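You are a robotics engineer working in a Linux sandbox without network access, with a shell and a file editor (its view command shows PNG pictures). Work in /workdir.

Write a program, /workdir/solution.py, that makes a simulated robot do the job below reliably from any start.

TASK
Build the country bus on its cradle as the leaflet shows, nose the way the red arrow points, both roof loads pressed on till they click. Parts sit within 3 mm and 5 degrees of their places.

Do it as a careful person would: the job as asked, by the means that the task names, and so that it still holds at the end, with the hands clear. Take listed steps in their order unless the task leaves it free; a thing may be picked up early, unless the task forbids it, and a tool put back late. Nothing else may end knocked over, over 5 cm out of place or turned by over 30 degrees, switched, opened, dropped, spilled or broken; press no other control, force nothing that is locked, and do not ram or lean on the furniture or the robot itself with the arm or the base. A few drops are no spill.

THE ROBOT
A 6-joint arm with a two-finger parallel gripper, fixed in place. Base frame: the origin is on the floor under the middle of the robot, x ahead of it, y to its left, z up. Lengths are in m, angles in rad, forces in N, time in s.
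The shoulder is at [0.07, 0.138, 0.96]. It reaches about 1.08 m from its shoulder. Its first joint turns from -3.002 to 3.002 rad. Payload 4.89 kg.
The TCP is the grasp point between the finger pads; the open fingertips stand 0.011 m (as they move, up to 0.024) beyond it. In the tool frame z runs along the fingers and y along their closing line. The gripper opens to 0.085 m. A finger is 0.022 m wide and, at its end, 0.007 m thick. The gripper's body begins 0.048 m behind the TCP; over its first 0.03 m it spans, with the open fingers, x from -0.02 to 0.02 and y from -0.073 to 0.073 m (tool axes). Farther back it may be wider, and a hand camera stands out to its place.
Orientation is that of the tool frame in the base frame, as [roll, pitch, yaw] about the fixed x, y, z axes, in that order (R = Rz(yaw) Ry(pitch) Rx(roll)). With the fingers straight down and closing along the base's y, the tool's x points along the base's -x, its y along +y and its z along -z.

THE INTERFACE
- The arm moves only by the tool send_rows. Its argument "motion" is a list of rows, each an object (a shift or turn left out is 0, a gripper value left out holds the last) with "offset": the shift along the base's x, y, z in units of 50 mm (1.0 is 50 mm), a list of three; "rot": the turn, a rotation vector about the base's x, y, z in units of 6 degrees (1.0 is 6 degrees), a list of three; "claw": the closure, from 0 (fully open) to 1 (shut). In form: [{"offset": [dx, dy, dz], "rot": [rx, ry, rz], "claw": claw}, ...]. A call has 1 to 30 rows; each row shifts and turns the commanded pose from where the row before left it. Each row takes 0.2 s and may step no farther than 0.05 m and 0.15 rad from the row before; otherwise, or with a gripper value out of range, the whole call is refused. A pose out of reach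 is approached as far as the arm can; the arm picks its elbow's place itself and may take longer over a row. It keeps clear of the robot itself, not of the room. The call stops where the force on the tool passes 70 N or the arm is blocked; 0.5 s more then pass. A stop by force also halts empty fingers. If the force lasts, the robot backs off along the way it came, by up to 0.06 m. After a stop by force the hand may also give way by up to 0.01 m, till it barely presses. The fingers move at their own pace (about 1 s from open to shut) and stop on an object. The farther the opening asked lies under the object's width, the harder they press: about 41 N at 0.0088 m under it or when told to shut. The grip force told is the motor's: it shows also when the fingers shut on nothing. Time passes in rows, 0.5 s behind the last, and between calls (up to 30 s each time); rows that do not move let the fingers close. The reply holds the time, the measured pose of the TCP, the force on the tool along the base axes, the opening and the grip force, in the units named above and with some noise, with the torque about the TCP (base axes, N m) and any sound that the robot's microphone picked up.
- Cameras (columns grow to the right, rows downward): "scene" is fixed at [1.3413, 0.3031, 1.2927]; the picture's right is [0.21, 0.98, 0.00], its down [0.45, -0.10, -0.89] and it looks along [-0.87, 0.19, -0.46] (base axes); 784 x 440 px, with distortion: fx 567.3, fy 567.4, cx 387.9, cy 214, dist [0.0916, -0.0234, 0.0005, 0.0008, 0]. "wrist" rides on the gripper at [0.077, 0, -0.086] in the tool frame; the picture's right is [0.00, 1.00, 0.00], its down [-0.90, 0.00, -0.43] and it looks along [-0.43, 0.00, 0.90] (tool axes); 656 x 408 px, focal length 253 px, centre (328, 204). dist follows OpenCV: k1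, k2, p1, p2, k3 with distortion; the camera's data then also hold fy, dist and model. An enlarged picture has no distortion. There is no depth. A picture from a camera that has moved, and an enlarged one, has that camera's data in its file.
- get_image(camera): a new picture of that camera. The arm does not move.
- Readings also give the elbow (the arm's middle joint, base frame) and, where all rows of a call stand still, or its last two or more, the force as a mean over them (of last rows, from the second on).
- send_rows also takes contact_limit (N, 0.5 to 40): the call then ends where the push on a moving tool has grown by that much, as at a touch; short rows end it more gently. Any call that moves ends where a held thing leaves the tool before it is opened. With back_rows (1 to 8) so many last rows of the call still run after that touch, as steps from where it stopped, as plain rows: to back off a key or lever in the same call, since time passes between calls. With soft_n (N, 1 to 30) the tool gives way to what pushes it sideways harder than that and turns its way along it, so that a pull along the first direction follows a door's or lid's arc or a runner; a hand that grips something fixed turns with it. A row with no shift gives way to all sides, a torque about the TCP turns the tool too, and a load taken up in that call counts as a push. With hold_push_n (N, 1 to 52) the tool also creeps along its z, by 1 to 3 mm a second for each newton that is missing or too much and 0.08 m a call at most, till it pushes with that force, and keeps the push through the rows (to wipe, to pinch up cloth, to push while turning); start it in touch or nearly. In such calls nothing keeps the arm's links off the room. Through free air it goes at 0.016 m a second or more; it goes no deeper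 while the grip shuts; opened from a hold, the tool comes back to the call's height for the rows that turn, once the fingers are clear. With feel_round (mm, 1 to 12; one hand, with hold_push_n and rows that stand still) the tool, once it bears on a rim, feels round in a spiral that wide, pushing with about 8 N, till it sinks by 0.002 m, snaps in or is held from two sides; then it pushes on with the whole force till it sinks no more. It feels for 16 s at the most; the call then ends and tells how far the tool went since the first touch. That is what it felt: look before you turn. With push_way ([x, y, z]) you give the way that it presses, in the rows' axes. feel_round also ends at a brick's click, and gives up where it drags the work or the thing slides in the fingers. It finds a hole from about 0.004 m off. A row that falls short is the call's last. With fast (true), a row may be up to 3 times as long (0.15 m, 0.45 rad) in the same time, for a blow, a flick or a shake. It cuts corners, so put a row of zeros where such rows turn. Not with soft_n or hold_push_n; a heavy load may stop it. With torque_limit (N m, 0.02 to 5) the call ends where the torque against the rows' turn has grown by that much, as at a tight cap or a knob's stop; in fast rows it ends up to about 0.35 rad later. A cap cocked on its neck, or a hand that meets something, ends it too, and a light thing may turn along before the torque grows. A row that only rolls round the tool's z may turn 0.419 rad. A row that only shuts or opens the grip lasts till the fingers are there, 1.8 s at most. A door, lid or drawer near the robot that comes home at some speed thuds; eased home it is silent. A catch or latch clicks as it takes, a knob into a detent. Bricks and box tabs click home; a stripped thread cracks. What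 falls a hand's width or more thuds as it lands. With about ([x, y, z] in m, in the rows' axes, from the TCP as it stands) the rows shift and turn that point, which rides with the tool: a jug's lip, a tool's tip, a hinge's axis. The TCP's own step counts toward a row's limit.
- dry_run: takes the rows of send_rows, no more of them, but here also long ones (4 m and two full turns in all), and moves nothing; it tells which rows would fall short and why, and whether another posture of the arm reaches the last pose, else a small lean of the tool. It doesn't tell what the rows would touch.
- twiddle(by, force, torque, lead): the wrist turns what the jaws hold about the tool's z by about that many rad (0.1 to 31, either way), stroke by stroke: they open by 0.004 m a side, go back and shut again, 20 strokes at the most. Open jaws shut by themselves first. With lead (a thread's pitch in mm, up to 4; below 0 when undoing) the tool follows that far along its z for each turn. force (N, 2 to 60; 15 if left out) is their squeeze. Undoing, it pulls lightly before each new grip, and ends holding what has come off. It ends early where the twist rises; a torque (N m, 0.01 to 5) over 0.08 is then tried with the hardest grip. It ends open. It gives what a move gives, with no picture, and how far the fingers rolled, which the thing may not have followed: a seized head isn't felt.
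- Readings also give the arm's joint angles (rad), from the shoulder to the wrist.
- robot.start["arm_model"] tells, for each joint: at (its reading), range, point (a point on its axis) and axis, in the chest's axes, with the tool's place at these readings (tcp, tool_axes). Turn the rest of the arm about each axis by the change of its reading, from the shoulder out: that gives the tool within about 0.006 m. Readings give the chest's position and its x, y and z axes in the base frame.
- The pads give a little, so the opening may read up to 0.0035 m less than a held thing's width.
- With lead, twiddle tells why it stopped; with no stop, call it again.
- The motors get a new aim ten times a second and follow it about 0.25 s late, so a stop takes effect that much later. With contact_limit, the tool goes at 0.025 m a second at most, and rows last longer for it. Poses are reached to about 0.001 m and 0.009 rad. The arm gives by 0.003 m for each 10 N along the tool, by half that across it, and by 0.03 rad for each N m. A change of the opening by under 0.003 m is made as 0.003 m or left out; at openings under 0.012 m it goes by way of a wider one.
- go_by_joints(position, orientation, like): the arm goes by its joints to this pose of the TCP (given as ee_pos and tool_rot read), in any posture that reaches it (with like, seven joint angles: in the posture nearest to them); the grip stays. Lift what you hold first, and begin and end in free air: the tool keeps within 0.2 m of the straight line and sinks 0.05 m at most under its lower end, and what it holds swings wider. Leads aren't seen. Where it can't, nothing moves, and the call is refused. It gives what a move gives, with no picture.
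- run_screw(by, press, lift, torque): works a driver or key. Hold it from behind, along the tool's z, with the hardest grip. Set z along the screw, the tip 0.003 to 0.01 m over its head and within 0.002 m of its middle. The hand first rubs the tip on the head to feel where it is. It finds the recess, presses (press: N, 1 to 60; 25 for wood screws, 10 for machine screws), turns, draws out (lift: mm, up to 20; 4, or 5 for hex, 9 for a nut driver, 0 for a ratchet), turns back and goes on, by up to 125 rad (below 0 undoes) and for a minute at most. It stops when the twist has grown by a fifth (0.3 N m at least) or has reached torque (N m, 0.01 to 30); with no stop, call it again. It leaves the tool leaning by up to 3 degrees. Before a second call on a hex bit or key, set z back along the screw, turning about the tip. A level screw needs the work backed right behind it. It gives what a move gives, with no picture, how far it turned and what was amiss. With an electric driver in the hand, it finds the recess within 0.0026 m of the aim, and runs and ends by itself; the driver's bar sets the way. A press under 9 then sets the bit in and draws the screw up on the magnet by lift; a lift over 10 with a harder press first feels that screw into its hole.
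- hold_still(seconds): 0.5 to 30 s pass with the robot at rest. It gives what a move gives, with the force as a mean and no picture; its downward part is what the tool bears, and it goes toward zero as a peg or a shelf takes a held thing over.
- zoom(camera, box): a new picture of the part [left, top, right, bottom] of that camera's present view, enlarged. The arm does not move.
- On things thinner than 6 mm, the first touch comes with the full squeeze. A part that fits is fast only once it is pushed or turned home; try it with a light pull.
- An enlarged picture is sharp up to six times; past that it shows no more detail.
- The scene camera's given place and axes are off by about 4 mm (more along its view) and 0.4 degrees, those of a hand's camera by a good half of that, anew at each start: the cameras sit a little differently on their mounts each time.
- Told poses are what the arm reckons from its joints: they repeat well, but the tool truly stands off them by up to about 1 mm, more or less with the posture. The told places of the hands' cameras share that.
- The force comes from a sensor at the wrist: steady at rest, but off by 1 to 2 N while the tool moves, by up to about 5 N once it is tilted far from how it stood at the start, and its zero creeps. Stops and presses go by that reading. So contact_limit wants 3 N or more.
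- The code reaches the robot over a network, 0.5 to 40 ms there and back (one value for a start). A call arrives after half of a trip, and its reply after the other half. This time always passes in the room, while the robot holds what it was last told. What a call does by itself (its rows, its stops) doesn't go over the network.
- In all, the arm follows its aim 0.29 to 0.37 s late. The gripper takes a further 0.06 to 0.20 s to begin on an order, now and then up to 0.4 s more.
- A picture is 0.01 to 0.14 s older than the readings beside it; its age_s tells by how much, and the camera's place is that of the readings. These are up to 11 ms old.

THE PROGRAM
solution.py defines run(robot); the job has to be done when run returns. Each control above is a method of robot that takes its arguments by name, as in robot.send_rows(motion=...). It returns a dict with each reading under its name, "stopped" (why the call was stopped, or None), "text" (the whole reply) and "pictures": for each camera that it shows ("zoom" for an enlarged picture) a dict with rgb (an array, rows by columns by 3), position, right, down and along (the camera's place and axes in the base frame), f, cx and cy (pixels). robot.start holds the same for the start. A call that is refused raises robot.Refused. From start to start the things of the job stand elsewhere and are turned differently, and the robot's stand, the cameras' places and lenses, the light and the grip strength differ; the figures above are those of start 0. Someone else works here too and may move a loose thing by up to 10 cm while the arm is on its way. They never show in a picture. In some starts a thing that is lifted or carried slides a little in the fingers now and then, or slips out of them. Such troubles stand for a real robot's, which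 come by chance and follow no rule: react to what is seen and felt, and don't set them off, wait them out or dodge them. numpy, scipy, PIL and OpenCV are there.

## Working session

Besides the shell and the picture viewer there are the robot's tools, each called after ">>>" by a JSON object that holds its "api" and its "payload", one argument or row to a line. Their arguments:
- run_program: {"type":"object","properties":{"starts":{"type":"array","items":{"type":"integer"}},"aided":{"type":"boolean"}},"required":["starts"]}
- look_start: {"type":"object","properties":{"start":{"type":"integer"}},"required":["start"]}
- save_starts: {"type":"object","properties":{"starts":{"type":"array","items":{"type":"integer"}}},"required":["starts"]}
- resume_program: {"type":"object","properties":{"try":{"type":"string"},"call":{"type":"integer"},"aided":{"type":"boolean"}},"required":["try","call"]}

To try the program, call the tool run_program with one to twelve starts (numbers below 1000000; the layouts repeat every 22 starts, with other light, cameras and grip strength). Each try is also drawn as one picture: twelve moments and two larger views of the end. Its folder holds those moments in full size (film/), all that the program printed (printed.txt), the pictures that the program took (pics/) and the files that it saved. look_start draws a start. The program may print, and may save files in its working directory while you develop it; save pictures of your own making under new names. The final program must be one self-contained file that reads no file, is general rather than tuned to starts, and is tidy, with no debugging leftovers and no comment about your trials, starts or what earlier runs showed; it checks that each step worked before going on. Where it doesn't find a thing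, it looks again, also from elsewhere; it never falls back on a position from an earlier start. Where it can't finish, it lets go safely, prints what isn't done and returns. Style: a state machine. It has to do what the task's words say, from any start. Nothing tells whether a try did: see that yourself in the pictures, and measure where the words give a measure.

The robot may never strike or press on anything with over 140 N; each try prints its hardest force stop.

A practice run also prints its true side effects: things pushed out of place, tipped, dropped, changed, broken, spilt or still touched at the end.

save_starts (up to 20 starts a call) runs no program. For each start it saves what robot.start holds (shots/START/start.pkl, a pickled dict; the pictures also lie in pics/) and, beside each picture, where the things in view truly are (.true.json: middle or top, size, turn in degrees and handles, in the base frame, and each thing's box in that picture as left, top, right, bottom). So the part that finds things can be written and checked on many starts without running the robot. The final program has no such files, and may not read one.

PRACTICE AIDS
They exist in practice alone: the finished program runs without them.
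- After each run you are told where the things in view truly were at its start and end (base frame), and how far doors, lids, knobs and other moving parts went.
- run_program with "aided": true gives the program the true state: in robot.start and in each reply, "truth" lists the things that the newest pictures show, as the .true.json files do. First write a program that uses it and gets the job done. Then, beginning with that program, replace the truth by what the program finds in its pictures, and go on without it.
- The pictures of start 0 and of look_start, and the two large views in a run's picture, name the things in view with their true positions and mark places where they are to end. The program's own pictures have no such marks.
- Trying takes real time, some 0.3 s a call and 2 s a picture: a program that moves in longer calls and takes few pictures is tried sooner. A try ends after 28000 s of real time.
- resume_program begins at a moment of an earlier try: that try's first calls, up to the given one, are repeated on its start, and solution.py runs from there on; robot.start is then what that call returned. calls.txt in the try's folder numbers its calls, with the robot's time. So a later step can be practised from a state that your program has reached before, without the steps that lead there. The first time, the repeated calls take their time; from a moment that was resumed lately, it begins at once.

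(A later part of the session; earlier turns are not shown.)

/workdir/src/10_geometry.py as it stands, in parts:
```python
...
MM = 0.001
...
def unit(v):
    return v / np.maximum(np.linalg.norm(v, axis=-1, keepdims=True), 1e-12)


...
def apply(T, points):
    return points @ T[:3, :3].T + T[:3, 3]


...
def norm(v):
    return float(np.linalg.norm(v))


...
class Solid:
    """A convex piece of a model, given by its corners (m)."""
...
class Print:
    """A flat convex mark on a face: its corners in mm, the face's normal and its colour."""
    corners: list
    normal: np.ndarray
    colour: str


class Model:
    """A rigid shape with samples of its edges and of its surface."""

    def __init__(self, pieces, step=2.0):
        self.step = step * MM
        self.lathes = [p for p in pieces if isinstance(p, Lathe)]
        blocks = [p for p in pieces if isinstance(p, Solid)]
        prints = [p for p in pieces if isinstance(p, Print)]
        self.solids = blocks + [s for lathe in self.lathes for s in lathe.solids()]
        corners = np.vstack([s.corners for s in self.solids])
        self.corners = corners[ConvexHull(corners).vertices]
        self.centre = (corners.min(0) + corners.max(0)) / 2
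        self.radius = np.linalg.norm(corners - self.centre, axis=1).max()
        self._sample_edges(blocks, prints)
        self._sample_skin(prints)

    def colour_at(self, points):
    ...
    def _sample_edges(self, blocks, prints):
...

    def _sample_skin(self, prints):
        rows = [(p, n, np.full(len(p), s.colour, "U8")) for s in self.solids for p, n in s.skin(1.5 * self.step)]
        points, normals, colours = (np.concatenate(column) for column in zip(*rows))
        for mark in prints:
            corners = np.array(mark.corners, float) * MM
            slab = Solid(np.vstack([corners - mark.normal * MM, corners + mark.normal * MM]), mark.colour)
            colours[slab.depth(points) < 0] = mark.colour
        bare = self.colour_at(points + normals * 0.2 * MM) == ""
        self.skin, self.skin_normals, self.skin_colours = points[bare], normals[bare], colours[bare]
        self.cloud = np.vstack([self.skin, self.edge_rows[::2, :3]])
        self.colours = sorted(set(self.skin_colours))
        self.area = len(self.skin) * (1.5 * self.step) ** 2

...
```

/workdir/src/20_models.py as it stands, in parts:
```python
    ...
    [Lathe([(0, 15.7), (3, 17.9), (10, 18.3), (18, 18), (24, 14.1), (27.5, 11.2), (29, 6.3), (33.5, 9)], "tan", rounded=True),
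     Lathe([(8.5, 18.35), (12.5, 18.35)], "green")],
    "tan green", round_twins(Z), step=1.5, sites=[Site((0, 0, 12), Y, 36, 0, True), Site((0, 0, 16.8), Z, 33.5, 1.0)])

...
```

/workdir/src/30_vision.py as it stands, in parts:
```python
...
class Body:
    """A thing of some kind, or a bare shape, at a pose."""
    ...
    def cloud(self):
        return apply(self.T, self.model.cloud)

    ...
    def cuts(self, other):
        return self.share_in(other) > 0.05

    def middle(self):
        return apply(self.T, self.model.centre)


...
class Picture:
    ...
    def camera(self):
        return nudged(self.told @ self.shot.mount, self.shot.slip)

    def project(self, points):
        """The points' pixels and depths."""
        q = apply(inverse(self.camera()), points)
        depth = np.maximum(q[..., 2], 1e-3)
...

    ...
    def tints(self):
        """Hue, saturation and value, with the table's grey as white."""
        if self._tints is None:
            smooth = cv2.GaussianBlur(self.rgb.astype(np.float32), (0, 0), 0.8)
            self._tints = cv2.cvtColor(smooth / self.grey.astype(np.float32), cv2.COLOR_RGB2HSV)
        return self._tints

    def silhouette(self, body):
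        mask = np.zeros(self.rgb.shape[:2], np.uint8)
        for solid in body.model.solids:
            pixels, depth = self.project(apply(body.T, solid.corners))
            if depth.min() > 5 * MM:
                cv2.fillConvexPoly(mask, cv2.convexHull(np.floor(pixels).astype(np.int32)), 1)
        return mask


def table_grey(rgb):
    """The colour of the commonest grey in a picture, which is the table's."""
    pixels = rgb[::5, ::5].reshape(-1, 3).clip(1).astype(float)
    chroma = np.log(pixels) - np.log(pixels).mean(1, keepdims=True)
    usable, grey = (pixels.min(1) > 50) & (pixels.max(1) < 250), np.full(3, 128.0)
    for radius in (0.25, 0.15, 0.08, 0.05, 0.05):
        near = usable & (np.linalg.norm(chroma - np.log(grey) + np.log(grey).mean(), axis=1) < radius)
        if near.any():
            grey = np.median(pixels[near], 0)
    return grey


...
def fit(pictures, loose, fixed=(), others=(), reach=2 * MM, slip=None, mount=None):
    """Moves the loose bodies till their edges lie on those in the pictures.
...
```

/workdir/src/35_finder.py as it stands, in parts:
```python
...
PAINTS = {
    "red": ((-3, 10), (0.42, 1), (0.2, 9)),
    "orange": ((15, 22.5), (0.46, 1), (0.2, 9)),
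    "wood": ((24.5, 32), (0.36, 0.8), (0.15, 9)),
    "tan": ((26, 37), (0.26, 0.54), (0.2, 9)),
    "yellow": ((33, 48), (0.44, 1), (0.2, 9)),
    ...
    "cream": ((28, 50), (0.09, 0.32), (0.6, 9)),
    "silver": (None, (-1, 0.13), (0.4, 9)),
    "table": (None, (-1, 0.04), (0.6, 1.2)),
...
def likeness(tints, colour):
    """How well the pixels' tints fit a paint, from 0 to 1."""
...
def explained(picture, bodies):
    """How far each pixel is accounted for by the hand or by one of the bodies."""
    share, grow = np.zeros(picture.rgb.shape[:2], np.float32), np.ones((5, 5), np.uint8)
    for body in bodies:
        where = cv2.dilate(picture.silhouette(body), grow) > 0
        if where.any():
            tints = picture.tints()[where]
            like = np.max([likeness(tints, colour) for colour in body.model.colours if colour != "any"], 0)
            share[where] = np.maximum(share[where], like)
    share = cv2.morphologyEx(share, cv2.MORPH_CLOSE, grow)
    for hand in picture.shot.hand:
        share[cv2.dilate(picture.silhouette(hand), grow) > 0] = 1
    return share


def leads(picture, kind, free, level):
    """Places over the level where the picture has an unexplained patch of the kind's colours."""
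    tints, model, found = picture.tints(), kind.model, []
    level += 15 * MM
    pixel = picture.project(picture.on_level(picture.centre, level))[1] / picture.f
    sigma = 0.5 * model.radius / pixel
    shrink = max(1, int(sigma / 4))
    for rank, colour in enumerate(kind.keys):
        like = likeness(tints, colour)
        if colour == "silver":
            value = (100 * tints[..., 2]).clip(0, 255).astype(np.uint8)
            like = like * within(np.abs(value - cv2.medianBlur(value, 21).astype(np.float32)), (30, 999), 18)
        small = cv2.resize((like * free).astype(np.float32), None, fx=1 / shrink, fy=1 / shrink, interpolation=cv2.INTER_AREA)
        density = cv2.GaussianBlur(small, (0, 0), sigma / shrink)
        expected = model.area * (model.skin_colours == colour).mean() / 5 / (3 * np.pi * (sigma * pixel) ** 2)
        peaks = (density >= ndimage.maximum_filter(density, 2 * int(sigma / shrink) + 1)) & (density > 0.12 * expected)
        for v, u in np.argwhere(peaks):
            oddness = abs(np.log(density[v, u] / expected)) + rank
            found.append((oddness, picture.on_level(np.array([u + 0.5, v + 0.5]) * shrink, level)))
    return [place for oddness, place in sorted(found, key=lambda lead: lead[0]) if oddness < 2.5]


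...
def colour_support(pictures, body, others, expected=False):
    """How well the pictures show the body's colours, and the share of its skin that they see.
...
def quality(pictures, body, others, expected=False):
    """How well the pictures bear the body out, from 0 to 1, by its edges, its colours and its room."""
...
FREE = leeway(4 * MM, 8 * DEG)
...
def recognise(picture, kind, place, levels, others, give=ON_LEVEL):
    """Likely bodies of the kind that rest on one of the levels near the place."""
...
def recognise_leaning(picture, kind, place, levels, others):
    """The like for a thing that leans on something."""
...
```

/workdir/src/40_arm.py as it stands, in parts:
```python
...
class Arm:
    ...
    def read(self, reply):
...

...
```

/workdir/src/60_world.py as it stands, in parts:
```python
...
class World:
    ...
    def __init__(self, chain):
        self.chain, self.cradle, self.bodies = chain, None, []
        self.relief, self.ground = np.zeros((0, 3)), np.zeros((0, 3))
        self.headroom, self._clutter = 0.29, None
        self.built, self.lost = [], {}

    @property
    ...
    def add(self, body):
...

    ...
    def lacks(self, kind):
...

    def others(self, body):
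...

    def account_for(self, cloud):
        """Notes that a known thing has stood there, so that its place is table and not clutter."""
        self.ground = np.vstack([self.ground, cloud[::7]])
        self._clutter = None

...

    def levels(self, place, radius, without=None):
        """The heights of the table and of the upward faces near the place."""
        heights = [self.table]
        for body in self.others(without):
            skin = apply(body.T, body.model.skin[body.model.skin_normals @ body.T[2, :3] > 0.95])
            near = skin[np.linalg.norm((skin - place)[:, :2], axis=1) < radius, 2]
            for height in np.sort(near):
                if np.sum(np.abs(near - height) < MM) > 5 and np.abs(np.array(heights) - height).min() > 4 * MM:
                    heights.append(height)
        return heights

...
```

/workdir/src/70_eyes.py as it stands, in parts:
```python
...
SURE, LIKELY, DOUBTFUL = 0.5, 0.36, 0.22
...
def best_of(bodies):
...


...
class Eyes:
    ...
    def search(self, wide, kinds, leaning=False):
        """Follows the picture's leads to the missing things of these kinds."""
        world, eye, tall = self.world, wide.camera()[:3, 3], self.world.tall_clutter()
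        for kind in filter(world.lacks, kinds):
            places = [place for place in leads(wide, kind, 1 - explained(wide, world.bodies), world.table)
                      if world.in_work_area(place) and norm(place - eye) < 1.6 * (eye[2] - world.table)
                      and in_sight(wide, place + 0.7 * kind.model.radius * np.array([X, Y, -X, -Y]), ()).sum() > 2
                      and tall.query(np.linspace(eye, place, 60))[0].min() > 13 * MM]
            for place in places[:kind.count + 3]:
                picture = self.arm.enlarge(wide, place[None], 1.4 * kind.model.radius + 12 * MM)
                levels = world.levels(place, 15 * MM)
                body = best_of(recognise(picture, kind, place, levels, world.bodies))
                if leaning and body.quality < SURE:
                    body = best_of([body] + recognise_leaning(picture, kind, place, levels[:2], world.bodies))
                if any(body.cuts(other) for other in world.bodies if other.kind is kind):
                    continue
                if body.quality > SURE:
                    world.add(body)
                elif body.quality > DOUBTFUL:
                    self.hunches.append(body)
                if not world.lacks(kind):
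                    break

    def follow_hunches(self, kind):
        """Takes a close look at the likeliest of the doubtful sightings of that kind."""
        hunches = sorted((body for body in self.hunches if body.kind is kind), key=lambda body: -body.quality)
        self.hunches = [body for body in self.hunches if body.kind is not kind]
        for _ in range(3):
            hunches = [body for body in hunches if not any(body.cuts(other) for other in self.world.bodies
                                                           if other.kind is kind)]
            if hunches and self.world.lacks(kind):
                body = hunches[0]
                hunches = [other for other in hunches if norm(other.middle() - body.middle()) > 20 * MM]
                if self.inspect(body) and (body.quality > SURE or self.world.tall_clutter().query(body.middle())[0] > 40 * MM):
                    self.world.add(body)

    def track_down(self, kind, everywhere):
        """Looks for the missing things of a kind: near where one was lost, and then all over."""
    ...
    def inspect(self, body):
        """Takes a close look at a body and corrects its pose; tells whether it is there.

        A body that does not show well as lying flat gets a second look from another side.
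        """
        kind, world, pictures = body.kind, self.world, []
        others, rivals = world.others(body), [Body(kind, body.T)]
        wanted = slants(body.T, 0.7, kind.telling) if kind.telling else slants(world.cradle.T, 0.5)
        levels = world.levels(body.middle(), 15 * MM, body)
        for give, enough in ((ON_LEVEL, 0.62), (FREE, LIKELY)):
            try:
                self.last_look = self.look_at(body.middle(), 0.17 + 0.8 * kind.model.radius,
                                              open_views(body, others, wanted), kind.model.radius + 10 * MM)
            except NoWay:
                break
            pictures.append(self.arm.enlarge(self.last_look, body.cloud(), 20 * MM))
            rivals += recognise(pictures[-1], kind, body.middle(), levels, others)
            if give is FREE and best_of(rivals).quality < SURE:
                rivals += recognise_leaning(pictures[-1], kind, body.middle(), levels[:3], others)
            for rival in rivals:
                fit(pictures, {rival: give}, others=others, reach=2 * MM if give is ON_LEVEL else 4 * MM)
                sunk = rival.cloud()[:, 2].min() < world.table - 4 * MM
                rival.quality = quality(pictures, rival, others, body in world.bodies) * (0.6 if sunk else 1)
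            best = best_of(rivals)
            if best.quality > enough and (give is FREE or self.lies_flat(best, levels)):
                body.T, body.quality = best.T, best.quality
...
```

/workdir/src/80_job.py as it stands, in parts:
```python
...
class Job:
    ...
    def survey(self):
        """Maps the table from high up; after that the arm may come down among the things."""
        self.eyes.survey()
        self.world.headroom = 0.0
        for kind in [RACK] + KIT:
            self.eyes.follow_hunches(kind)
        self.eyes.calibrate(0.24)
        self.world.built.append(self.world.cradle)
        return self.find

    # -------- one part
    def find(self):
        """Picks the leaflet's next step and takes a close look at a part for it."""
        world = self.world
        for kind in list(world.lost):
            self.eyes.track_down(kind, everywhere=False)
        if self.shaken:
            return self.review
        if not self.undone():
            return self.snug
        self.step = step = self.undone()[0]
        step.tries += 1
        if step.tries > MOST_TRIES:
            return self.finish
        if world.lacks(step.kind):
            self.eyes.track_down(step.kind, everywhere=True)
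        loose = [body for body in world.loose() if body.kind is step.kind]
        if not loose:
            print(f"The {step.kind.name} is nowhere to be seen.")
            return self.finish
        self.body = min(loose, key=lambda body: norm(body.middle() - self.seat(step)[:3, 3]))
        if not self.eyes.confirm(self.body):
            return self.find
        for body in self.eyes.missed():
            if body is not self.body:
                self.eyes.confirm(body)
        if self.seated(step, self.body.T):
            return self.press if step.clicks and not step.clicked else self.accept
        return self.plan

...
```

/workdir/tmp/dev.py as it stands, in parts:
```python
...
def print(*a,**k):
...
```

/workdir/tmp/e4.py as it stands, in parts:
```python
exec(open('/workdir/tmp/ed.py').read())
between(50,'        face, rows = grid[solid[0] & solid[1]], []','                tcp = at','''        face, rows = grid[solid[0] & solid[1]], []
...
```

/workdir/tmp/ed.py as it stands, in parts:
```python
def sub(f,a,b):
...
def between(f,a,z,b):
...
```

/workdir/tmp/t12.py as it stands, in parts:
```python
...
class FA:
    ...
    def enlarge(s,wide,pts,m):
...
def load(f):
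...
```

```bash
cd /workdir && cat tmp/dev.py tmp/lib.py tmp/ed.py tmp/tr.sh tmp/t17.py tmp/t19.py tmp/t11.py; ls runs; ls runs/017_start108 | head -20
```

```text
# ---- dev only: tracing
import time as _t, os as _os, pickle as _pk, builtins as _bi
_np=np.set_printoptions(precision=2,suppress=True,linewidth=200)
_S={'t':0,'n':0,'job':None,'pics':[],'drop':False}; _INJECT=0.35; _rng=np.random.default_rng()
_F=[]
def print(*a,**k):
    if not _F: _F.append(open('log.txt','w'))
    _bi.print(*a,file=_F[0],flush=True)
    if str(a[0]).startswith(('Not done','The bus is')): _bi.print(*a)
def _overlay(pic,bodies,others,name):
    im=(255*(pic.rgb[:,:,::-1]/255.)**0.75).astype(np.uint8).copy()
    for b in bodies:
        m=Match(pic,b,others,MM)
        if not m.count: continue
        for u,f in zip(pic.project(m.points)[0]-0.5,m.found()): cv2.circle(im,tuple(int(round(a*8)) for a in u),8,(0,255,0) if f>0.4 else (0,0,255),-1,cv2.LINE_AA,3)
    _os.makedirs('ov',exist_ok=True); cv2.imwrite(f'ov/{_S["n"]:04d}_{name}.jpg'.replace(' ','_'),im[::-1,::-1])
def _log(*a): print(f'[{_S["t"]:6.1f} #{_S["n"]}]',*a)
def _state_of(j):
    w=j.world; B=w.bodies
    return dict(n=_S['n'],T=j.arm.T,opening=j.arm.opening,mount=j.arm.mount.copy(),bodies=[(b.kind.name,b.T.copy(),b.quality) for b in B],built=[B.index(b) for b in w.built],
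        body=B.index(j.body) if j.body in B else None,step=j.steps.index(j.step) if False else [s is j.step for s in j.steps],steps=[B.index(s.body) if s.body in B else None for s in j.steps],ground=w.ground.astype(np.float32),failures=list(j.failures))
def _dump(name,**d):
    _os.makedirs('snap',exist_ok=True); _pk.dump(d,open(f'snap/{name}.pkl'.replace(' ','_'),'wb'))
class _Spy:
    def __init__(s,r): s.r=r; s.start=r.start; s.Refused=r.Refused; s.claw=0.
    def __getattr__(s,k):
        def f(**kw):
            drop=k=='send_rows' and _S['drop'] and len(kw['motion'])>7
            if drop:
                i=int(_rng.integers(3,len(kw['motion'])-2)); m=[dict(r) for r in kw['motion'][:i+2]]; m[i]['claw']=max(0.,s.claw-0.3); kw=dict(kw,motion=m); _S['drop']=False
            elif k=='send_rows':
                for r in kw['motion']: s.claw=r.get('claw',s.claw)
            rep=getattr(s.r,k)(**kw); _S['n']+=1
            if drop: rep=dict(s.r.send_rows(motion=[{'claw':s.claw},{}]),stopped='injected: the held thing left the tool'); _S['n']+=1
            _S['t']=rep.get('time_s',_S['t'])
            if k in('get_image','zoom'):
                p=rep['pictures']['zoom' if k=='zoom' else kw['camera']]; _S['pics'].append((k,kw,dict(p,rgb=cv2.imencode('.jpg',np.asarray(p['rgb']),[1,97])[1]))); del _S['pics'][:-12]
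            if k=='send_rows':
                snd=[l for l in rep['text'].split('\n') if any(w in l.lower() for w in ('sound','click','thud','heard','short'))]
                if rep['stopped'] or snd: _log('   stop:',str(rep['stopped']).replace('the force on the tool changed by as much as was asked','touch').replace('stopped in ','').split(';')[0][:90],kw.get('contact_limit'),'F',np.array(rep['ft_force']),'w',rep['grip_width'],snd or '')
            return rep
        return f
def _wrap(cls,name,after,before=None):
    old=getattr(cls,name)
    def new(self,*a,**k):
        c=_t.process_time()
        if before: before(self,*a,**k)
        try: r=old(self,*a,**k)
        except Trouble as e:
            _log(name,'TROUBLE',e); raise
        after(self,r,_t.process_time()-c,*a,**k); return r
    new.__name__=name; setattr(cls,name,new)
def _d(A,B,F=None):
    d=difference(A,B); R=(B if F is None else F)[:3,:3]; return np.r_[d[:3]@R/MM,d[3:]@R/DEG]
def _state(name):
    def after(j,r,c,*a,**k):
        x=''
        if name=='plan':
            _dump(f'{_S["n"]:04d}_plan',**_state_of(j))
            if j.leg:
                a_,g,c_=j.leg; Ta,oa=a_.tool(g); Tc,oc=c_.tool(g)
                x=f'w{a_.grips.widths[g]*1e3:.0f} c{a_.grips.costs[g]:.1f}+{a_.best[g]:.1f}+{c_.best[g]:.1f} lean {np.arccos(-Ta[2,2].clip(-1,1))/DEG:.0f}>{np.arccos(-Tc[2,2].clip(-1,1))/DEG:.0f} open {oa*1e3:.0f} seat={j.seated(j.step,c_.T)}'+(' tip' if c_.sequel is not c_ else '')
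        if name=='pick' and j.hold is not None:
            x=f'opening {j.arm.opening*1e3:.1f} of {j.hold.width*1e3:.1f}'; _S['ih']=j.hold.in_hand
            _S['drop']=j.step.tries==1 and _rng.random()<_INJECT
        if name=='carry': _S['drop']=False
        if name=='snug': x=str(_S.get('felt'))
        if name=='insert': x=f'{_d(j.body.T,j.hold.target,j.world.cradle.T)}'
        if name=='verify': x=f'{_d(j.body.kind.twin_near(j.body.T,j.seat(j.step)),j.seat(j.step))} q {j.body.quality:.2f}'; _overlay(_S['pic'],[j.body],j.world.bodies,'ver_'+j.body.kind.name)
        if name=='survey':
            x=' '.join(f'{b.kind.name}:{b.quality:.2f}' for b in j.world.bodies)+f' lacks {[k.name for k in KIT if j.world.lacks(k)]}'; _dump('relief',relief=j.world.relief.astype(np.float32),start={k:v for k,v in j.robot.start.items() if k!='pictures'})
        if name not in('align','carry','release','find') or (r.__name__ not in('insert','align','verify','plan')): _log(name,j.step.kind.name if j.step else '','->',r.__name__ if r else None,f'cpu {c:.1f}',x)
        _S['job']=j
    return after
for _n in 'locate survey find plan pick carry align insert release press verify recover review finish divert make_room lower drag snug'.split():
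    if hasattr(Job,_n): _wrap(Job,_n,_state(_n))
_wrap(Eyes,'calibrate',lambda e,r,c,d:_log('  mount',_d(e.arm.mount,np.eye(4)),'cradle',e.world.cradle.T[:3,3]*1e3,round(rotvec(e.world.cradle.T)[2]/DEG,2)))
_ez=Arm.enlarge
def _enl(self,*a):
    _S['pic']=_ez(self,*a); return _S['pic']
Arm.enlarge=_enl
def _pre(e,b,*a,**k):
    _S['pics']=[]; _S['pre']=dict(_state_of(_S['job']),kind=b.kind.name,bT=b.T.copy())
def _insp(e,r,c,b,*a,**k):
    _log('  inspect',b.kind.name,r,f'q {b.quality:.2f}',b.middle()*1e3,'up',b.T[2,:3],f'cpu {c:.1f}')
    _overlay(_S['pic'],[b],e.world.bodies,'insp_'+b.kind.name)
_wrap(Eyes,'inspect',_insp)
def _meas(e,r,c,b,*a,**k):
    _log('  held',f'q {b.quality:.2f}',_d(inverse(e.arm.T)@b.T,_S['ih'],np.eye(4)),'slip',_S['pic'].shot.slip[:3]*1e3,f'cpu {c:.1f}')
    _overlay(_S['pic'],[b]+e.world.built,e.world.bodies,'held_'+b.kind.name)
    _dump(f'{_S["n"]:04d}_held',pics=_S['pics'],ih=_S['ih'],**_S['pre'])
_wrap(Eyes,'measure_held',_meas,_pre)
def _rev(e,r,c):
    for b,s in r: _log('  review',b.kind.name,_d(b.kind.twin_near(s.T,b.T),b.T),f'q {s.quality:.2f}')
    _overlay(_S['pic'],[s for b,s in r],[],'review')
_wrap(Eyes,'look_over_bus',_rev)
_wrap(World,'forget',lambda w,r,c,b:_log('  forget',b.kind.name,b.middle()*1e3))
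_wrap(Eyes,'track_down',lambda e,r,c,k,everywhere:_log('  track_down',k.name,everywhere,'lacks',e.world.lacks(k),f'cpu {c:.1f}'))
_of=Arm.feel
def _feel(self,T,limit,pace=5*MM):
    r=_of(self,T,limit,pace); _S['felt']=(r,(T-self.T)[:3,3]*1e3); return r
Arm.feel=_feel
def run(robot):
    Job(_Spy(robot)).run()
import glob,sys,os,pickle,json,time
os.chdir('/workdir'); sys.path.insert(0,'/workdir/tmp')
for _f in sorted(glob.glob('/workdir/src/[0-9]*.py')): exec(compile(open(_f).read(),_f,'exec'))
np.set_printoptions(precision=3,suppress=True,linewidth=200)
NAMES={'bus chassis':CHASSIS,'wheel set':WHEEL_SET,'bus bumper':BUMPER,'bus bonnet':BONNET,'bus body':BODY,'bus bench':BENCH,'windscreen panel':WINDSCREEN,'tail board':TAIL_BOARD,'spare wheel':SPARE_WHEEL,'bus roof':ROOF,'toy milk churn':CHURN,'toy coffee sack':SACK}
def sub(f,a,b):
    f='/workdir/src/'+[x for x in __import__('os').listdir('/workdir/src') if x.startswith(str(f))][0]
    s=open(f).read(); assert s.count(a)==1,(f,a,s.count(a))
    open(f,'w').write(s.replace(a,b))
def between(f,a,z,b):
    f='/workdir/src/'+[x for x in __import__('os').listdir('/workdir/src') if x.startswith(str(f))][0]
    s=open(f).read(); assert s.count(a)==1,(f,a,s.count(a)); i=s.index(a); j=s.index(z,i+len(a)) if z else len(s)
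    open(f,'w').write(s[:i]+b+s[j:])
#!/bin/bash
# troubles and their surroundings, compact
grep -E "TROUBLE|forget|track_down|False|make_room|drag|divert|lower|seat=False|is in place|nowhere|snug|injected|left the" $1/log.txt | grep -vE "^(carry|pick|align|insert|drag|snug):|carry TROUBLE the arm stopped" | sed -E 's/cpu [0-9.]+ ?//; s/ +/ /g; s/ None F.*//; s/^The (.*) is in place./  OK \1/; s/the held thing left the tool/DROP/' | cut -c1-${2:-120} | awk '{k=$0; gsub(/[-0-9.\[\]# ]/,"",k); c[k]++; if (c[k]<=4 || k ~ /OK/) print}'
exec(open('/workdir/tmp/lib.py').read())
KN={k.name:k for k in KIT+[CRADLE,RACK]}
def index(run):
    fs=sorted(glob.glob(run+'/pics/*_wrist.json'),key=lambda f:int(os.path.basename(f).split('_')[0]))
    return fs,np.array([json.load(open(f))['position'] for f in fs])
def rd(f,shot): return Picture(dict(json.load(open(f)),rgb=cv2.imread(f[:-4]+'png')[:,:,::-1]),shot)
if __name__=='__main__':
  out=[]
  for run in sorted(glob.glob('runs/01[5-9]_start*')):
    fs,P=index(run); last=None
    for f in sorted(glob.glob(run+'/snap/*_plan.pkl')):
        d=pickle.load(open(f,'rb')); k=np.argmin(np.linalg.norm(P-apply(d['T'],LENS[:3,3]),axis=1))
        if norm(P[k]-apply(d['T'],LENS[:3,3]))>6*MM or k==last: continue
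        last=k; pic=rd(fs[k],Shot(d['mount'],[Body(HandShape.at(d['opening']),d['T'])]))
        B=[Body(KN[n],T) for n,T,q in d['bodies']]
        for i,b in enumerate(B):
            if i!=d['body'] and (i not in d['built'] or norm(b.middle()-P[k])>0.3): continue
            pts,cols,ar=facing_skin(pic,b,B,500)
            if not len(pts): continue
            px=pic.project(pts)[0].astype(int); t=pic.tints()[px[:,1],px[:,0]]; raw=pic.rgb[px[:,1],px[:,0]].max(1)
            for c in set(cols)-{'any'}:
                if (cols==c).sum()>25: out.append((run[-3:],f[-13:-9],b.kind.name,c,i==d['body'],t[cols==c],raw[cols==c],pic.grey))
  pickle.dump(out,open('tmp/tints.pkl','wb'))
exec(open('/workdir/tmp/lib.py').read())
from scipy.optimize import minimize
out=pickle.load(open('tmp/tints.pkl','rb'))
for o in out:
    if o[2]=='sack' and o[3]=='green': print(o[:2],np.median(o[5],0),np.median(o[6]))
print('greys',np.percentile([o[7].mean() for o in out],[0,5,50,95,100]))
D={}
for c in ['red','orange','wood','yellow','blue','cream','tan','green']:
    S=[o for o in out if o[3]==c and o[2]!='sack' or o[3]==c=='tan']
    rgb=np.vstack([cv2.cvtColor(o[5][None],cv2.COLOR_HSV2RGB)[0]*o[7] for o in S]); g=np.vstack([np.tile(o[7],(len(o[5]),1)) for o in S]); D[c]=rgb,g
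def hs(c,p):
    f=lambda v:v+p[0]*np.maximum(v-p[1]*255,0)**3/255**2
    rgb,g=D[c]; t=cv2.cvtColor((f(rgb)/f(g)).astype(np.float32)[None],cv2.COLOR_RGB2HSV)[0]; return (t[:,0]+60)%360-60,t[:,1],rgb.max(1)
bins=((40,90),(90,130),(130,160),(160,185),(185,210),(210,256))
def cost(p):
    e=0
    for c in ('orange','wood','yellow'):
        h,s,r=hs(c,p); m=[np.median(h[(r>=a)&(r<b)&(s>.3)]) for a,b in bins if ((r>=a)&(r<b)&(s>.3)).sum()>60]; e+=np.var(m)
    return e
r=minimize(cost,[3,.3],method='Nelder-Mead'); print(r.x,r.fun,cost([0,0]))
for c in D:
    h,s,raw=hs(c,r.x); print(c,PAINTS[c][:2])
    for a,b in bins:
        m=(raw>=a)&(raw<b)&(s>.12)
        if m.sum()>60: print('    ',a,m.sum(),'h',np.percentile(h[m],[7,50,93]).round(1),'s',np.percentile(s[m],[7,50,93]).round(2))
# qualities at the true poses in the survey pictures
exec(open('/workdir/tmp/emu.py').read())
Q={}
for run in RUNS[::2]:
    D,shots,B=load(run)
    for s in shots:
        if s.big is None: continue
        for b in B:
            px,z=s.wide.project(b.middle())
            if not (60<px[0]<596 and 40<px[1]<230): continue
            p=ezoom(s,b.middle(),1.4*b.model.radius+.012); c=Body(b.kind,b.T); o=[x for x in B if x is not b]
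            if colour_support([p],c,o)[1]<0.15: continue
            fit([p],{c:ON_LEVEL},others=o); Q.setdefault(b.kind.name,[]).append(quality([p],c,o))
for k,v in sorted(Q.items()): print(f'{k:12}',len(v),np.percentile(v,[0,25,50,75]).round(2))
002_start1
004_start8
005_start3
006_start20
006_start3
007_start13
008_start5
009_start1
010_start45
011_start12
011_start19
012_start14
012_start16
012_start18
012_start2
012_start21
012_start28
012_start4
012_start7
013_start21
014_start1
014_start16
014_start19
014_start3
015_start100
015_start101
015_start102
015_start103
016_start104
016_start105
016_start106
016_start107
017_start108
017_start109
017_start110
017_start111
calls.txt
film
film.png
log.txt
ov
pics
printed.txt
snap
solution.py
```

```bash
cd /workdir && export OMP_NUM_THREADS=1 && cp -r src tmp/src_017 && python3 tmp/t11.py > tmp/t11_old.txt 2>&1; cat tmp/t11_old.txt
cat > tmp/e1.py <<'EOF'
exec(open('/workdir/tmp/ed.py').read())
sub(30,'''            self._tints = cv2.cvtColor(smooth / self.grey.astype(np.float32), cv2.COLOR_RGB2HSV)
        return self._tints
''','''            grey = self.grey.astype(np.float32)
            self._tints = cv2.cvtColor(stretched(smooth) / stretched(grey), cv2.COLOR_RGB2HSV)
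            self._tints[..., 2] = (smooth / grey).max(2)
        return self._tints
''')
sub(30,'''def table_grey(rgb):''','''def stretched(rgb):
    """Undoes the way in which a camera squeezes bright tones, which would shift their hues."""
    return rgb + 2.44 * np.maximum(rgb - 105, 0) ** 3 / 255 ** 2


def table_grey(rgb):''')
EOF
python3 tmp/e1.py && python3 tmp/t17.py && cat > tmp/t18.py <<'EOF'
exec(open('/workdir/tmp/lib.py').read())
out=pickle.load(open('tmp/tints.pkl','rb'))
for c in ['red','orange','wood','yellow','blue','cream','tan','green','silver','black']:
    S=[o for o in out if o[3]==c and not (o[2]=='sack' and c=='green')]
    med=np.array([np.median(np.c_[(o[5][:,0]+60)%360-60,o[5][:,1:]],0) for o in S])
    L=np.array([likeness(o[5],c).mean() for o in S])
    t=np.vstack([o[5] for o in S]); raw=np.concatenate([o[6] for o in S]); h=(t[:,0]+60)%360-60
    print(c,PAINTS.get(c),len(S),'like',np.percentile(L,[0,5,25,50]).round(2))
    print('   med h',np.percentile(med[:,0],[0,3,50,97,100]).round(1),'s',np.percentile(med[:,1],[0,3,50,97,100]).round(2),'v',np.percentile(med[:,2],[0,3,50,97,100]).round(2))
    for k in np.argsort(L)[:3]: print('     worst',S[k][:3],S[k][4],med[k].round(2),L[k].round(2))
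EOF
python3 tmp/t18.py
```

```text
bench        28 [0.47 0.63 0.71 0.73]
body         10 [0.66 0.68 0.7  0.72]
bonnet       10 [0.52 0.65 0.69 0.76]
bumper       11 [0.39 0.56 0.57 0.6 ]
chassis      15 [0.58 0.7  0.71 0.75]
churn        12 [0.48 0.61 0.67 0.71]
cradle       6 [0.75 0.79 0.8  0.82]
rack         10 [0.46 0.61 0.71 0.78]
roof         10 [0.65 0.69 0.74 0.76]
sack         11 [0.49 0.62 0.66 0.7 ]
spare wheel  10 [0.71 0.78 0.82 0.89]
tail board   6 [0.7  0.74 0.83 0.88]
wheel set    19 [0.51 0.65 0.69 0.71]
red ((-3, 10), (0.42, 1), (0.2, 9)) 66 like [0.51 0.63 0.79 0.88]
   med h [ 2.   2.8  4.1  7.3 10.4] s [0.43 0.44 0.67 0.78 0.84] v [0.47 0.58 0.87 1.19 1.23]
     worst ('111', '0671', 'roof') True [6.96 0.47 0.87] 0.51
     worst ('104', '0462', 'roof') True [5.66 0.43 0.87] 0.54
     worst ('107', '0392', 'roof') True [7.63 0.55 0.77] 0.62
orange ((15, 22.5), (0.46, 1), (0.2, 9)) 62 like [0.   0.49 0.85 0.91]
   med h [ 5.8 14.2 18.  19.9 20.2] s [0.15 0.47 0.66 0.8  0.81] v [0.09 0.42 0.76 1.3  1.38]
     worst ('103', '0591', 'bench') False [15.94  0.15  0.09] 0.0
     worst ('111', '0721', 'bench') False [5.83 0.2  0.57] 0.13
     worst ('106', '0424', 'bench') False [11.51  0.54  0.32] 0.45
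wood ((24.5, 32), (0.36, 0.8), (0.15, 9)) 150 like [0.42 0.78 0.87 0.92]
   med h [24.4 24.9 26.8 28.  37.9] s [0.33 0.44 0.51 0.59 0.65] v [0.41 0.45 0.79 1.13 1.18]
     worst ('111', '0565', 'tail board') True [37.92  0.5   0.48] 0.42
     worst ('103', '0665', 'tail board') True [33.54  0.55  0.6 ] 0.5
     worst ('101', '0198', 'chassis') True [25.33  0.33  0.5 ] 0.55
yellow ((33, 48), (0.44, 1), (0.2, 9)) 200 like [0.29 0.7  0.91 1.  ]
   med h [23.9 34.2 38.2 41.2 42.7] s [0.41 0.46 0.61 0.7  0.76] v [0.1  0.52 0.92 1.27 1.48]
     worst ('111', '0721', 'windscreen') False [23.94  0.68  0.1 ] 0.29
     worst ('100', '0173', 'wheel set') True [36.12  0.41  0.56] 0.61
     worst ('105', '0555', 'windscreen') False [34.21  0.72  0.72] 0.62
blue ((214, 232), (0.28, 1), (0.12, 9)) 55 like [0.08 0.5  0.74 0.87]
   med h [ 14.3 220.8 223.4 225.8 234.1] s [0.17 0.33 0.48 0.61 0.62] v [0.08 0.37 0.53 0.7  0.77]
     worst ('103', '0591', 'body') False [14.26  0.17  0.08] 0.08
     worst ('104', '0424', 'body') False [234.14   0.24   0.6 ] 0.15
     worst ('106', '0397', 'body') False [224.6    0.41   0.41] 0.42
cream ((28, 50), (0.09, 0.32), (0.6, 9)) 6 like [0.59 0.64 0.78 0.83]
   med h [35.1 35.2 36.4 45.6 46.9] s [0.14 0.15 0.2  0.25 0.25] v [1.25 1.27 1.42 1.47 1.47]
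     worst ('104', '0462', 'roof') True [46.93  0.14  1.43] 0.59
     worst ('109', '0446', 'roof') True [36.85  0.21  1.47] 0.78
     worst ('111', '0671', 'roof') True [35.86  0.19  1.46] 0.78
tan ((26, 37), (0.26, 0.54), (0.2, 9)) 5 like [0.82 0.82 0.82 0.84]
   med h [29.7 29.7 30.  30.5 30.5] s [0.36 0.36 0.38 0.41 0.42] v [0.6  0.62 0.79 0.95 0.96]
     worst ('103', '0790', 'sack') True [30.46  0.39  0.79] 0.82
     worst ('107', '0412', 'sack') True [29.77  0.38  0.74] 0.82
     worst ('106', '0464', 'sack') True [30.04  0.42  0.6 ] 0.84
green ((70, 150), (0.2, 0.7), (0.12, 9)) 14 like [0.44 0.5  0.78 0.82]
   med h [ 91.   95.3 114.5 124.2 126. ] s [0.18 0.19 0.29 0.41 0.42] v [0.05 0.13 0.36 0.7  0.71]
     worst ('103', '0816', 'tail board') False [90.97  0.37  0.05] 0.44
     worst ('109', '0365', 'tail board') True [118.66   0.18   0.46] 0.53
     worst ('107', '0315', 'tail board') True [106.75   0.2    0.45] 0.75
silver (None, (-1, 0.13), (0.4, 9)) 108 like [0.02 0.34 0.57 0.75]
   med h [ 11.7  17.9  26.4  36.4 152.4] s [0.03 0.03 0.08 0.21 0.55] v [0.19 0.54 0.74 1.1  1.37]
     worst ('108', '0339', 'wheel set') False [28.52  0.55  0.19] 0.02
     worst ('106', '0375', 'bumper') False [26.39  0.21  0.54] 0.27
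     worst ('105', '0288', 'bumper') False [26.4   0.18  0.49] 0.29
black None 260 like [0.11 0.29 0.69 0.81]
   med h [-13.8   5.3  19.7  29.2 113.5] s [0.03 0.05 0.2  0.64 0.71] v [0.05 0.09 0.23 0.63 0.8 ]
     worst ('102', '0729', 'wheel set') False [27.44  0.69  0.31] 0.11
     worst ('102', '0729', 'wheel set') False [25.31  0.66  0.3 ] 0.12
     worst ('109', '0304', 'wheel set') False [27.93  0.52  0.51] 0.14
```

```bash
cd /workdir && bash tmp/tr.sh runs/017_start109 140 | tail -32; echo ------; bash tmp/tr.sh runs/017_start110 140 | tail -32
```

```text
  OK bumper
  OK bonnet
  OK body
[ 402.4 #279] stop: injected: DROP
[ 402.4 #279] forget bench [307.97 674.85 866.72]
[ 415.7 #289] track_down bench False lacks False 
  OK bench
  OK bench
  OK bench
  OK tail board
[ 577.8 #386] plan windscreen -> pick w46 c0.5+0.1+0.1 lean 10>10 open 60 seat=False tip
  OK windscreen
  OK spare wheel
[ 707.8 #454] stop: injected: DROP
[ 707.8 #454] forget roof [197.38 613.61 935.42]
[ 721.9 #465] track_down roof False lacks False 
  OK tail board
[ 806.3 #515] inspect spare wheel False q 0.80 [255.38 675.99 832.44] up [0.13 0.99 0.03] 
[ 806.3 #515] forget spare wheel [255.38 675.99 832.44]
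[ 812.6 #525] track_down spare wheel False lacks False 
[ 815.9 #528] inspect spare wheel False q 0.58 [259.38 750.39 755.48] up [-0. 1. -0.] 
[ 815.9 #528] forget spare wheel [259.38 750.39 755.48]
[ 821.6 #538] track_down spare wheel False lacks False 
[ 827.1 #541] inspect spare wheel False q 0.55 [261.38 695.59 767.53] up [0.27 0.96 0.01] 
[ 827.1 #541] forget spare wheel [261.38 695.59 767.53]
[ 833.1 #550] inspect spare wheel False q 0.30 [257.66 675.19 889.59] up [ 0. 1. -0.] 
[ 846.4 #560] track_down spare wheel False lacks False 
[ 849.8 #563] forget spare wheel [256.03 741.51 755.49]
[ 865.7 #579] track_down spare wheel False lacks False 
[1001.6 #713] track_down spare wheel False lacks True 
[1233.2 #907] track_down spare wheel True lacks True 
The spare wheel is nowhere to be seen.
------
[ 128.5 #125] stop: injected: DROP
[ 128.5 #125] forget chassis [413.12 421.98 829.43]
[ 136.9 #133] track_down chassis False lacks False 
  OK chassis
  OK wheel set
  OK wheel set
  OK bumper
[ 310.6 #245] stop: injected: DROP
[ 310.6 #245] forget bonnet [468.51 575.24 837.12]
[ 329.7 #256] track_down bonnet False lacks True 
[ 343.6 #268] inspect wheel set False q 0.81 [466.03 574.85 776.45] up [0. 0. 1.] 
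[ 343.6 #268] forget wheel set [466.03 574.85 776.45]
[ 364.4 #296] track_down wheel set False lacks True 
[ 525.4 #455] track_down wheel set True lacks True 
The wheel set is nowhere to be seen.
```

```bash
cd /workdir && grep -A40 "707.8 #454. *forget" runs/017_start109/log.txt | cut -c1-170; ls runs/017_start109/ov | sed -n '/04[6-9]/p;/05[0-2]/p' | tr '\n' ' '
```

```text
[ 707.8 #454]   forget roof [197.38 613.61 935.42]
[ 709.8 #455] recover roof -> find cpu 0.0 
[ 721.9 #465]   inspect roof True q 0.57 [211.54 633.57 756.96] up [-0.03  0.01  1.  ] cpu 1.8
[ 721.9 #465]   track_down roof False lacks False cpu 3.5
[ 721.9 #465] find roof -> review cpu 3.5 
[ 732.7 #474]   review wheel set [ 0.18 -0.04 -0.35 -0.09  0.   -0.21] q 0.51
[ 732.7 #474]   review wheel set [ 0.26 -0.54 -0.35 -0.09 -0.    0.12] q 0.55
[ 732.7 #474]   review bumper [ 0.87  0.44  0.23  0.56  1.64 -0.39] q 0.46
[ 732.7 #474]   review bonnet [ 0.23  0.99 -0.29  0.22 -0.06 -0.24] q 0.76
[ 732.7 #474]   review body [ 0.59  0.37 -0.04  0.1   0.06 -0.37] q 0.52
[ 732.7 #474]   review bench [ 0.73  0.15 -0.17  0.39  0.87 -0.28] q 0.65
[ 732.7 #474]   review bench [ 0.04 -0.03 -0.27  0.31  0.42 -0.4 ] q 0.58
[ 732.7 #474]   review bench [ 0.34 -0.33 -0.27  0.39  0.25  0.14] q 0.65
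[ 732.7 #474]   review tail board [-1.28  0.94  2.04  2.57  3.3  -1.53] q 0.17
[ 732.7 #474]   review windscreen [ 0.28  0.2  -0.31  0.05  0.06 -0.5 ] q 0.77
[ 732.7 #474]   review spare wheel [-0.74 -0.68  0.07  0.    0.35 -0.67] q 0.03
[ 744.3 #480]   inspect tail board True q 0.71 [258.62 676.11 838.71] up [ 0.13 -0.    0.99] cpu 10.6
[ 762.3 #486]   inspect spare wheel True q 0.80 [255.38 675.99 832.44] up [0.13 0.99 0.03] cpu 1.2
[ 762.3 #486] review roof -> find cpu 13.5 
[ 772.4 #492]   inspect tail board True q 0.87 [258.71 675.96 839.05] up [ 0.14 -0.    0.99] cpu 4.9
[ 772.4 #492] plan tail board -> pick cpu 0.0 w46 c0.0+0.0+0.0 lean 8>0 open 60 seat=True
[ 785.1 #498] pick tail board -> carry cpu 0.1 opening 45.8 of 46.0
[ 787.2 #501]   held q 0.84 [-0.25 -0.49  0.13  0.35 -0.22  0.1 ] slip [-0.15  0.16 -0.21] cpu 0.4
[ 790.6 #504]   held q 0.77 [-0.26 -0.52  0.1   0.36 -0.18  0.11] slip [-0.04  0.21 -0.25] cpu 0.4
[ 794.4 #505] insert tail board -> release cpu 0.0 [ 0.59 -0.76 -0.15 -0.08 -0.3   0.  ]
[ 798.2 #509] verify tail board -> accept cpu 0.3 [ 1.36 -0.59 -0.28  0.02 -0.19  0.29] q 0.80
The tail board is in place.
[ 806.3 #515]   inspect spare wheel False q 0.80 [255.38 675.99 832.44] up [0.13 0.99 0.03] cpu 0.9
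[ 806.3 #515]   forget spare wheel [255.38 675.99 832.44]
[ 812.6 #525]   track_down spare wheel False lacks False cpu 1.1
[ 812.6 #525] find spare wheel -> find cpu 2.0 
[ 815.9 #528]   inspect spare wheel False q 0.58 [259.38 750.39 755.48] up [-0.  1. -0.] cpu 0.3
[ 815.9 #528]   forget spare wheel [259.38 750.39 755.48]
[ 821.6 #538]   track_down spare wheel False lacks False cpu 1.3
[ 821.6 #538] find spare wheel -> find cpu 1.6 
[ 827.1 #541]   inspect spare wheel False q 0.55 [261.38 695.59 767.53] up [0.27 0.96 0.01] cpu 0.4
[ 827.1 #541]   forget spare wheel [261.38 695.59 767.53]
[ 833.1 #550]   inspect spare wheel False q 0.30 [257.66 675.19 889.59] up [ 0.  1. -0.] cpu 0.4
[ 841.7 #556]   inspect spare wheel False q 0.22 [ -7.57 689.34 755.48] up [-0.  1.  0.] cpu 0.6
[ 846.4 #560]   track_down spare wheel False lacks False cpu 2.1
[ 846.4 #560] find spare wheel -> find cpu 2.5 
0465_insp_roof.jpg 0474_review.jpg 0480_insp_tail_board.jpg 0486_insp_spare_wheel.jpg 0492_insp_tail_board.jpg 0501_held_tail_board.jpg 0504_held_tail_board.jpg 0509_ver_tail_board.jpg 0515_insp_spare_wheel.jpg 0528_insp_spare_wheel.jpg 
```

```bash
cd /workdir && export OMP_NUM_THREADS=1 && cat > tmp/e2.py <<'EOF'
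exec(open('/workdir/tmp/ed.py').read())
between(35,'    "red": ((-3','    "silver": (None','''    "red": ((-1, 9), (0.38, 1), (0.2, 9)),
    "orange": ((15, 21.3), (0.38, 1), (0.2, 9)),
    "wood": ((24, 30), (0.36, 0.75), (0.15, 9)),
    "tan": ((26.5, 34), (0.24, 0.5), (0.2, 9)),
    "yellow": ((33, 46), (0.42, 1), (0.2, 9)),
    "green": ((70, 150), (0.16, 0.7), (0.12, 9)),
    "blue": ((215, 232), (0.26, 1), (0.12, 9)),
    "cream": ((28, 50), (0.1, 0.32), (0.6, 9)),
''')
sub(20,'''(12.5, 18.35)], "green")],
    "tan green",''','''(12.5, 18.35)], "any")],
    "tan",''')
# per-colour silhouettes
sub(10,'''        self._sample_edges(blocks, prints)
        self._sample_skin(prints)
''','''        self.marks = [mark.slab() for mark in prints]
        self._sample_edges(blocks, prints)
        self._sample_skin()
''')
sub(10,'''    normal: np.ndarray
    colour: str

''','''    normal: np.ndarray
    colour: str

    def slab(self):
        corners = np.array(self.corners, float)
        return Solid(np.vstack([corners - self.normal, corners + self.normal]) * MM, self.colour)

''')
between(10,'    def _sample_skin(self, prints):','        bare = ','''    def _sample_skin(self):
        rows = [(p, n, np.full(len(p), s.colour, "U8")) for s in self.solids for p, n in s.skin(1.5 * self.step)]
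        points, normals, colours = (np.concatenate(column) for column in zip(*rows))
        for mark in self.marks:
            colours[mark.depth(points) < 0] = mark.colour
''')
between(30,'    def silhouette(self, body):','\n\ndef stretched','''    def silhouette(self, solids, T):
        """Which pixels the solids cover at that pose, and a rim round them."""
        mask = np.zeros(self.rgb.shape[:2], np.uint8)
        for solid in solids:
            pixels, depth = self.project(apply(T, solid.corners))
            if depth.min() > 5 * MM:
                cv2.fillConvexPoly(mask, cv2.convexHull(np.floor(pixels).astype(np.int32)), 1)
        return cv2.dilate(mask, np.ones((5, 5), np.uint8)) > 0
''')
between(35,'    share, grow = np.zeros','\n\ndef leads','''    share = np.zeros(picture.rgb.shape[:2], np.float32)
    for body in bodies:
        for colour in set(body.model.colours) - {"any"}:
            where = picture.silhouette([s for s in body.model.solids + body.model.marks if s.colour == colour], body.T)
            share[where] = np.maximum(share[where], likeness(picture.tints()[where], colour))
    share = cv2.morphologyEx(share, cv2.MORPH_CLOSE, np.ones((5, 5), np.uint8))
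    for hand in picture.shot.hand:
        share[picture.silhouette(hand.model.solids, hand.T)] = 1
    return share
''')
# seats and levels
sub(60,'''        self.built, self.lost = [], {}
''','''        self.built, self.lost, self.seats = [], {}, []
''')
sub(60,'''    def account_for(self, cloud):''','''    def open_seats(self, kind):
        """Bodies of the kind as they would stand in those of its seats that are not yet filled."""
        seats = [Body(kind, seat.T) for seat in self.seats if seat.kind is kind]
        return [seat for seat in seats if not any(seat.cuts(body) for body in self.built if body.kind is kind)]

    def account_for(self, cloud):''')
between(60,'    def levels(self, place, radius','            for height in np.sort(near)','''    def levels(self, place, eye, without=None):
        """The heights of the table and of the upward faces on which a thing seen at that place may lie."""
        heights = [self.table]
        for body in self.others(without):
            skin = apply(body.T, body.model.skin[body.model.skin_normals @ body.T[2, :3] > 0.95])
            aside = [np.linalg.norm(np.cross(skin + 15 * MM * Z - place, way), axis=1) for way in (Z, unit(eye - place))]
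            near = skin[np.minimum(*aside) < 15 * MM, 2]
''')
sub(70,'''        for kind in filter(world.lacks, kinds):
            places =''','''        for kind in filter(world.lacks, kinds):
            for seat in world.open_seats(kind):
                colours, seen = colour_support([wide], seat, world.bodies)
                if colours > 0.5 and seen > 0.05:
                    picture = self.arm.enlarge(wide, seat.cloud(), 15 * MM)
                    fit([picture], {seat: FREE}, others=world.bodies, reach=3 * MM)
                    seat.quality = quality([picture], seat, world.bodies, True)
                    self.note(seat)
            places =''')
between(70,'            for place in places[:kind.count + 3]:','    def follow_hunches','''            for place in places[:kind.count + 3]:
                if world.lacks(kind):
                    picture = self.arm.enlarge(wide, place[None], 1.4 * kind.model.radius + 12 * MM)
                    levels = world.levels(place, eye)
                    body = best_of(recognise(picture, kind, place, levels, world.bodies))
                    if leaning and body.quality < SURE:
                        body = best_of([body] + recognise_leaning(picture, kind, place, levels[:3], world.bodies))
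                    self.note(body)

    def is_new(self, body):
        """Whether a body of that kind is missing, and this is none of the known ones."""
        return self.world.lacks(body.kind) and not any(body.cuts(other) for other in self.world.bodies if other.kind is body.kind)

    def note(self, body):
        """Takes a sure sighting as a fact and a doubtful one as a hunch."""
        if body.quality > SURE and self.is_new(body):
            self.world.add(body)
        elif body.quality > DOUBTFUL:
            self.hunches.append(body)

''')
between(70,'            hunches = [body for body in hunches if not any(','                body = hunches[0]','''            hunches = list(filter(self.is_new, hunches))
            if hunches:
''')
sub(70,'''        others, rivals = world.others(body), [Body(kind, body.T)]
''','''        others, rivals = world.others(body), [Body(kind, body.T)]
        rivals += [seat for seat in world.open_seats(kind) if norm(seat.middle() - body.middle()) < kind.model.radius + 10 * MM]
''')
sub(70,'''        levels = world.levels(body.middle(), 15 * MM, body)
        for give''','''        for give''')
sub(70,'''            rivals += recognise(pictures[-1], kind, body.middle(), levels, others)
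''','''            levels = world.levels(body.middle(), self.last_look.camera()[:3, 3], body)
            rivals += recognise(pictures[-1], kind, body.middle(), levels, others)
''')
sub(80,'''        self.world.built.append(self.world.cradle)
''','''        self.world.built.append(self.world.cradle)
        self.world.seats = [Body(step.kind, self.seat(step)) for step in self.steps]
''')
sub(80,'''            self.eyes.track_down(kind, everywhere=False)
        if self.shaken''','''            self.eyes.track_down(kind, everywhere=self.shaken)
        if self.shaken''')
EOF
python3 tmp/e2.py && grep -n "silhouette\|levels(" src/*.py tmp/emu.py tmp/dev.py && python3 tmp/t11.py; cat tmp/emu.py; cat tmp/t2.py
```

```text
src/30_vision.py:96:    def silhouette(self, solids, T):
src/35_finder.py:41:            where = picture.silhouette([s for s in body.model.solids + body.model.marks if s.colour == colour], body.T)
src/35_finder.py:45:        share[picture.silhouette(hand.model.solids, hand.T)] = 1
src/60_world.py:80:    def levels(self, place, eye, without=None):
src/70_eyes.py:123:                    levels = world.levels(place, eye)
src/70_eyes.py:183:            levels = world.levels(body.middle(), self.last_look.camera()[:3, 3], body)
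bench        28 [0.47 0.65 0.72 0.74]
body         10 [0.67 0.69 0.72 0.72]
bonnet       10 [0.52 0.65 0.7  0.76]
bumper       11 [0.39 0.56 0.57 0.6 ]
chassis      15 [0.58 0.69 0.71 0.75]
churn        12 [0.48 0.61 0.66 0.71]
cradle       6 [0.75 0.79 0.8  0.82]
rack         10 [0.46 0.58 0.71 0.78]
roof         10 [0.66 0.69 0.73 0.76]
sack         11 [0.48 0.64 0.65 0.71]
spare wheel  10 [0.72 0.78 0.82 0.89]
tail board   6 [0.7  0.75 0.82 0.89]
wheel set    19 [0.51 0.66 0.69 0.71]
exec(open('/workdir/tmp/lib.py').read())
from show import sheet
RUNS=sorted(glob.glob('runs/01[12]_start*'))
G=pickle.load(open('tmp/gt.pkl','rb')); K={k.name:k for k in KIT+[RACK,CRADLE]}
def load(run):
    D=pickle.load(open(run+'/x.pkl','rb')); mount=G[run][0].copy(); shots=[]
    for d in D[1:]:
        s=Shot(mount,[Body(HandShape.at(d['opening']),d['T'])]); s.T=d['T']; s.wide=Picture(d['wide'],s); s.raw=d['wide']; s.big=None
        if d['tiles']:
            t=[]
            for b,p in d['tiles']:
                w=d['wide']['rgb'][int(b[1]):int(b[3]),int(b[0]):int(b[2])]
                t.append((p['rgb']*(w.reshape(-1,3).mean(0)/p['rgb'].reshape(-1,3).mean(0))).clip(0,255).astype(np.uint8))
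            s.big=np.vstack([np.hstack(t[:3]),np.hstack(t[3:])])
        shots.append(s)
    return D,shots,[Body(K[n],T) for n,T in G[run][1]]
def ezoom(s,place,half):
    px,z=s.wide.project(place); h=max(half*s.wide.f/z,34)*3; w=h*1.3
    l,t=int(max(0,px[0]*3-w)),int(max(0,px[1]*3-h)); r,b=int(min(1968,px[0]*3+w)),int(min(816,px[1]*3+h))
    p=Picture(dict(s.raw,rgb=s.big[t:b,l:r],f=760.,cx=984.-l,cy=612.-t),s); p.grey=s.wide.grey; return p
def overlay(pic,bodies,others=(),flip=False):
    im=(255*(pic.rgb[:,:,::-1]/255.)**0.75).astype(np.uint8).copy()
    for b in bodies:
        m=Match(pic,b,others,MM)
        if not m.count: continue
        for u,f in zip(pic.project(m.points)[0]-0.5,m.found()): cv2.circle(im,tuple(int(round(a*8)) for a in u),7,(0,255,0) if f>0.4 else (0,0,255),-1,cv2.LINE_AA,3)
    return im[::-1,::-1].copy() if flip else im
exec(open('/workdir/tmp/emu.py').read())
ims=[]
for run in RUNS[int(sys.argv[1])::int(sys.argv[2])]:
    D,shots,B=load(run); cr=B[-1]; t0=time.time()
    P=np.vstack([stereo_points(a.wide,b.wide,0.74) for a,b in zip(shots[::2],shots[1::2])])
    print(run,len(P),time.time()-t0)
    P=apply(inverse(cr.T),P); P=P[np.argsort(P[:,2])]; P=P[P[:,2]>0.012]
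    im=np.full((440,760,3),255,np.uint8); u=(P[:,0]*500+420).astype(int); v=(250-P[:,1]*500).astype(int); ok=(u>=0)&(u<760)&(v>=0)&(v<440)
    im[v[ok],u[ok]]=cv2.applyColorMap((P[ok,2]/.3*255).clip(0,255).astype(np.uint8)[None],cv2.COLORMAP_TURBO)[0]
    ims.append(im)
cv2.imwrite('tmp/a.png',np.vstack([np.hstack(ims[i:i+2]) for i in range(0,len(ims)-1,2)]))
```

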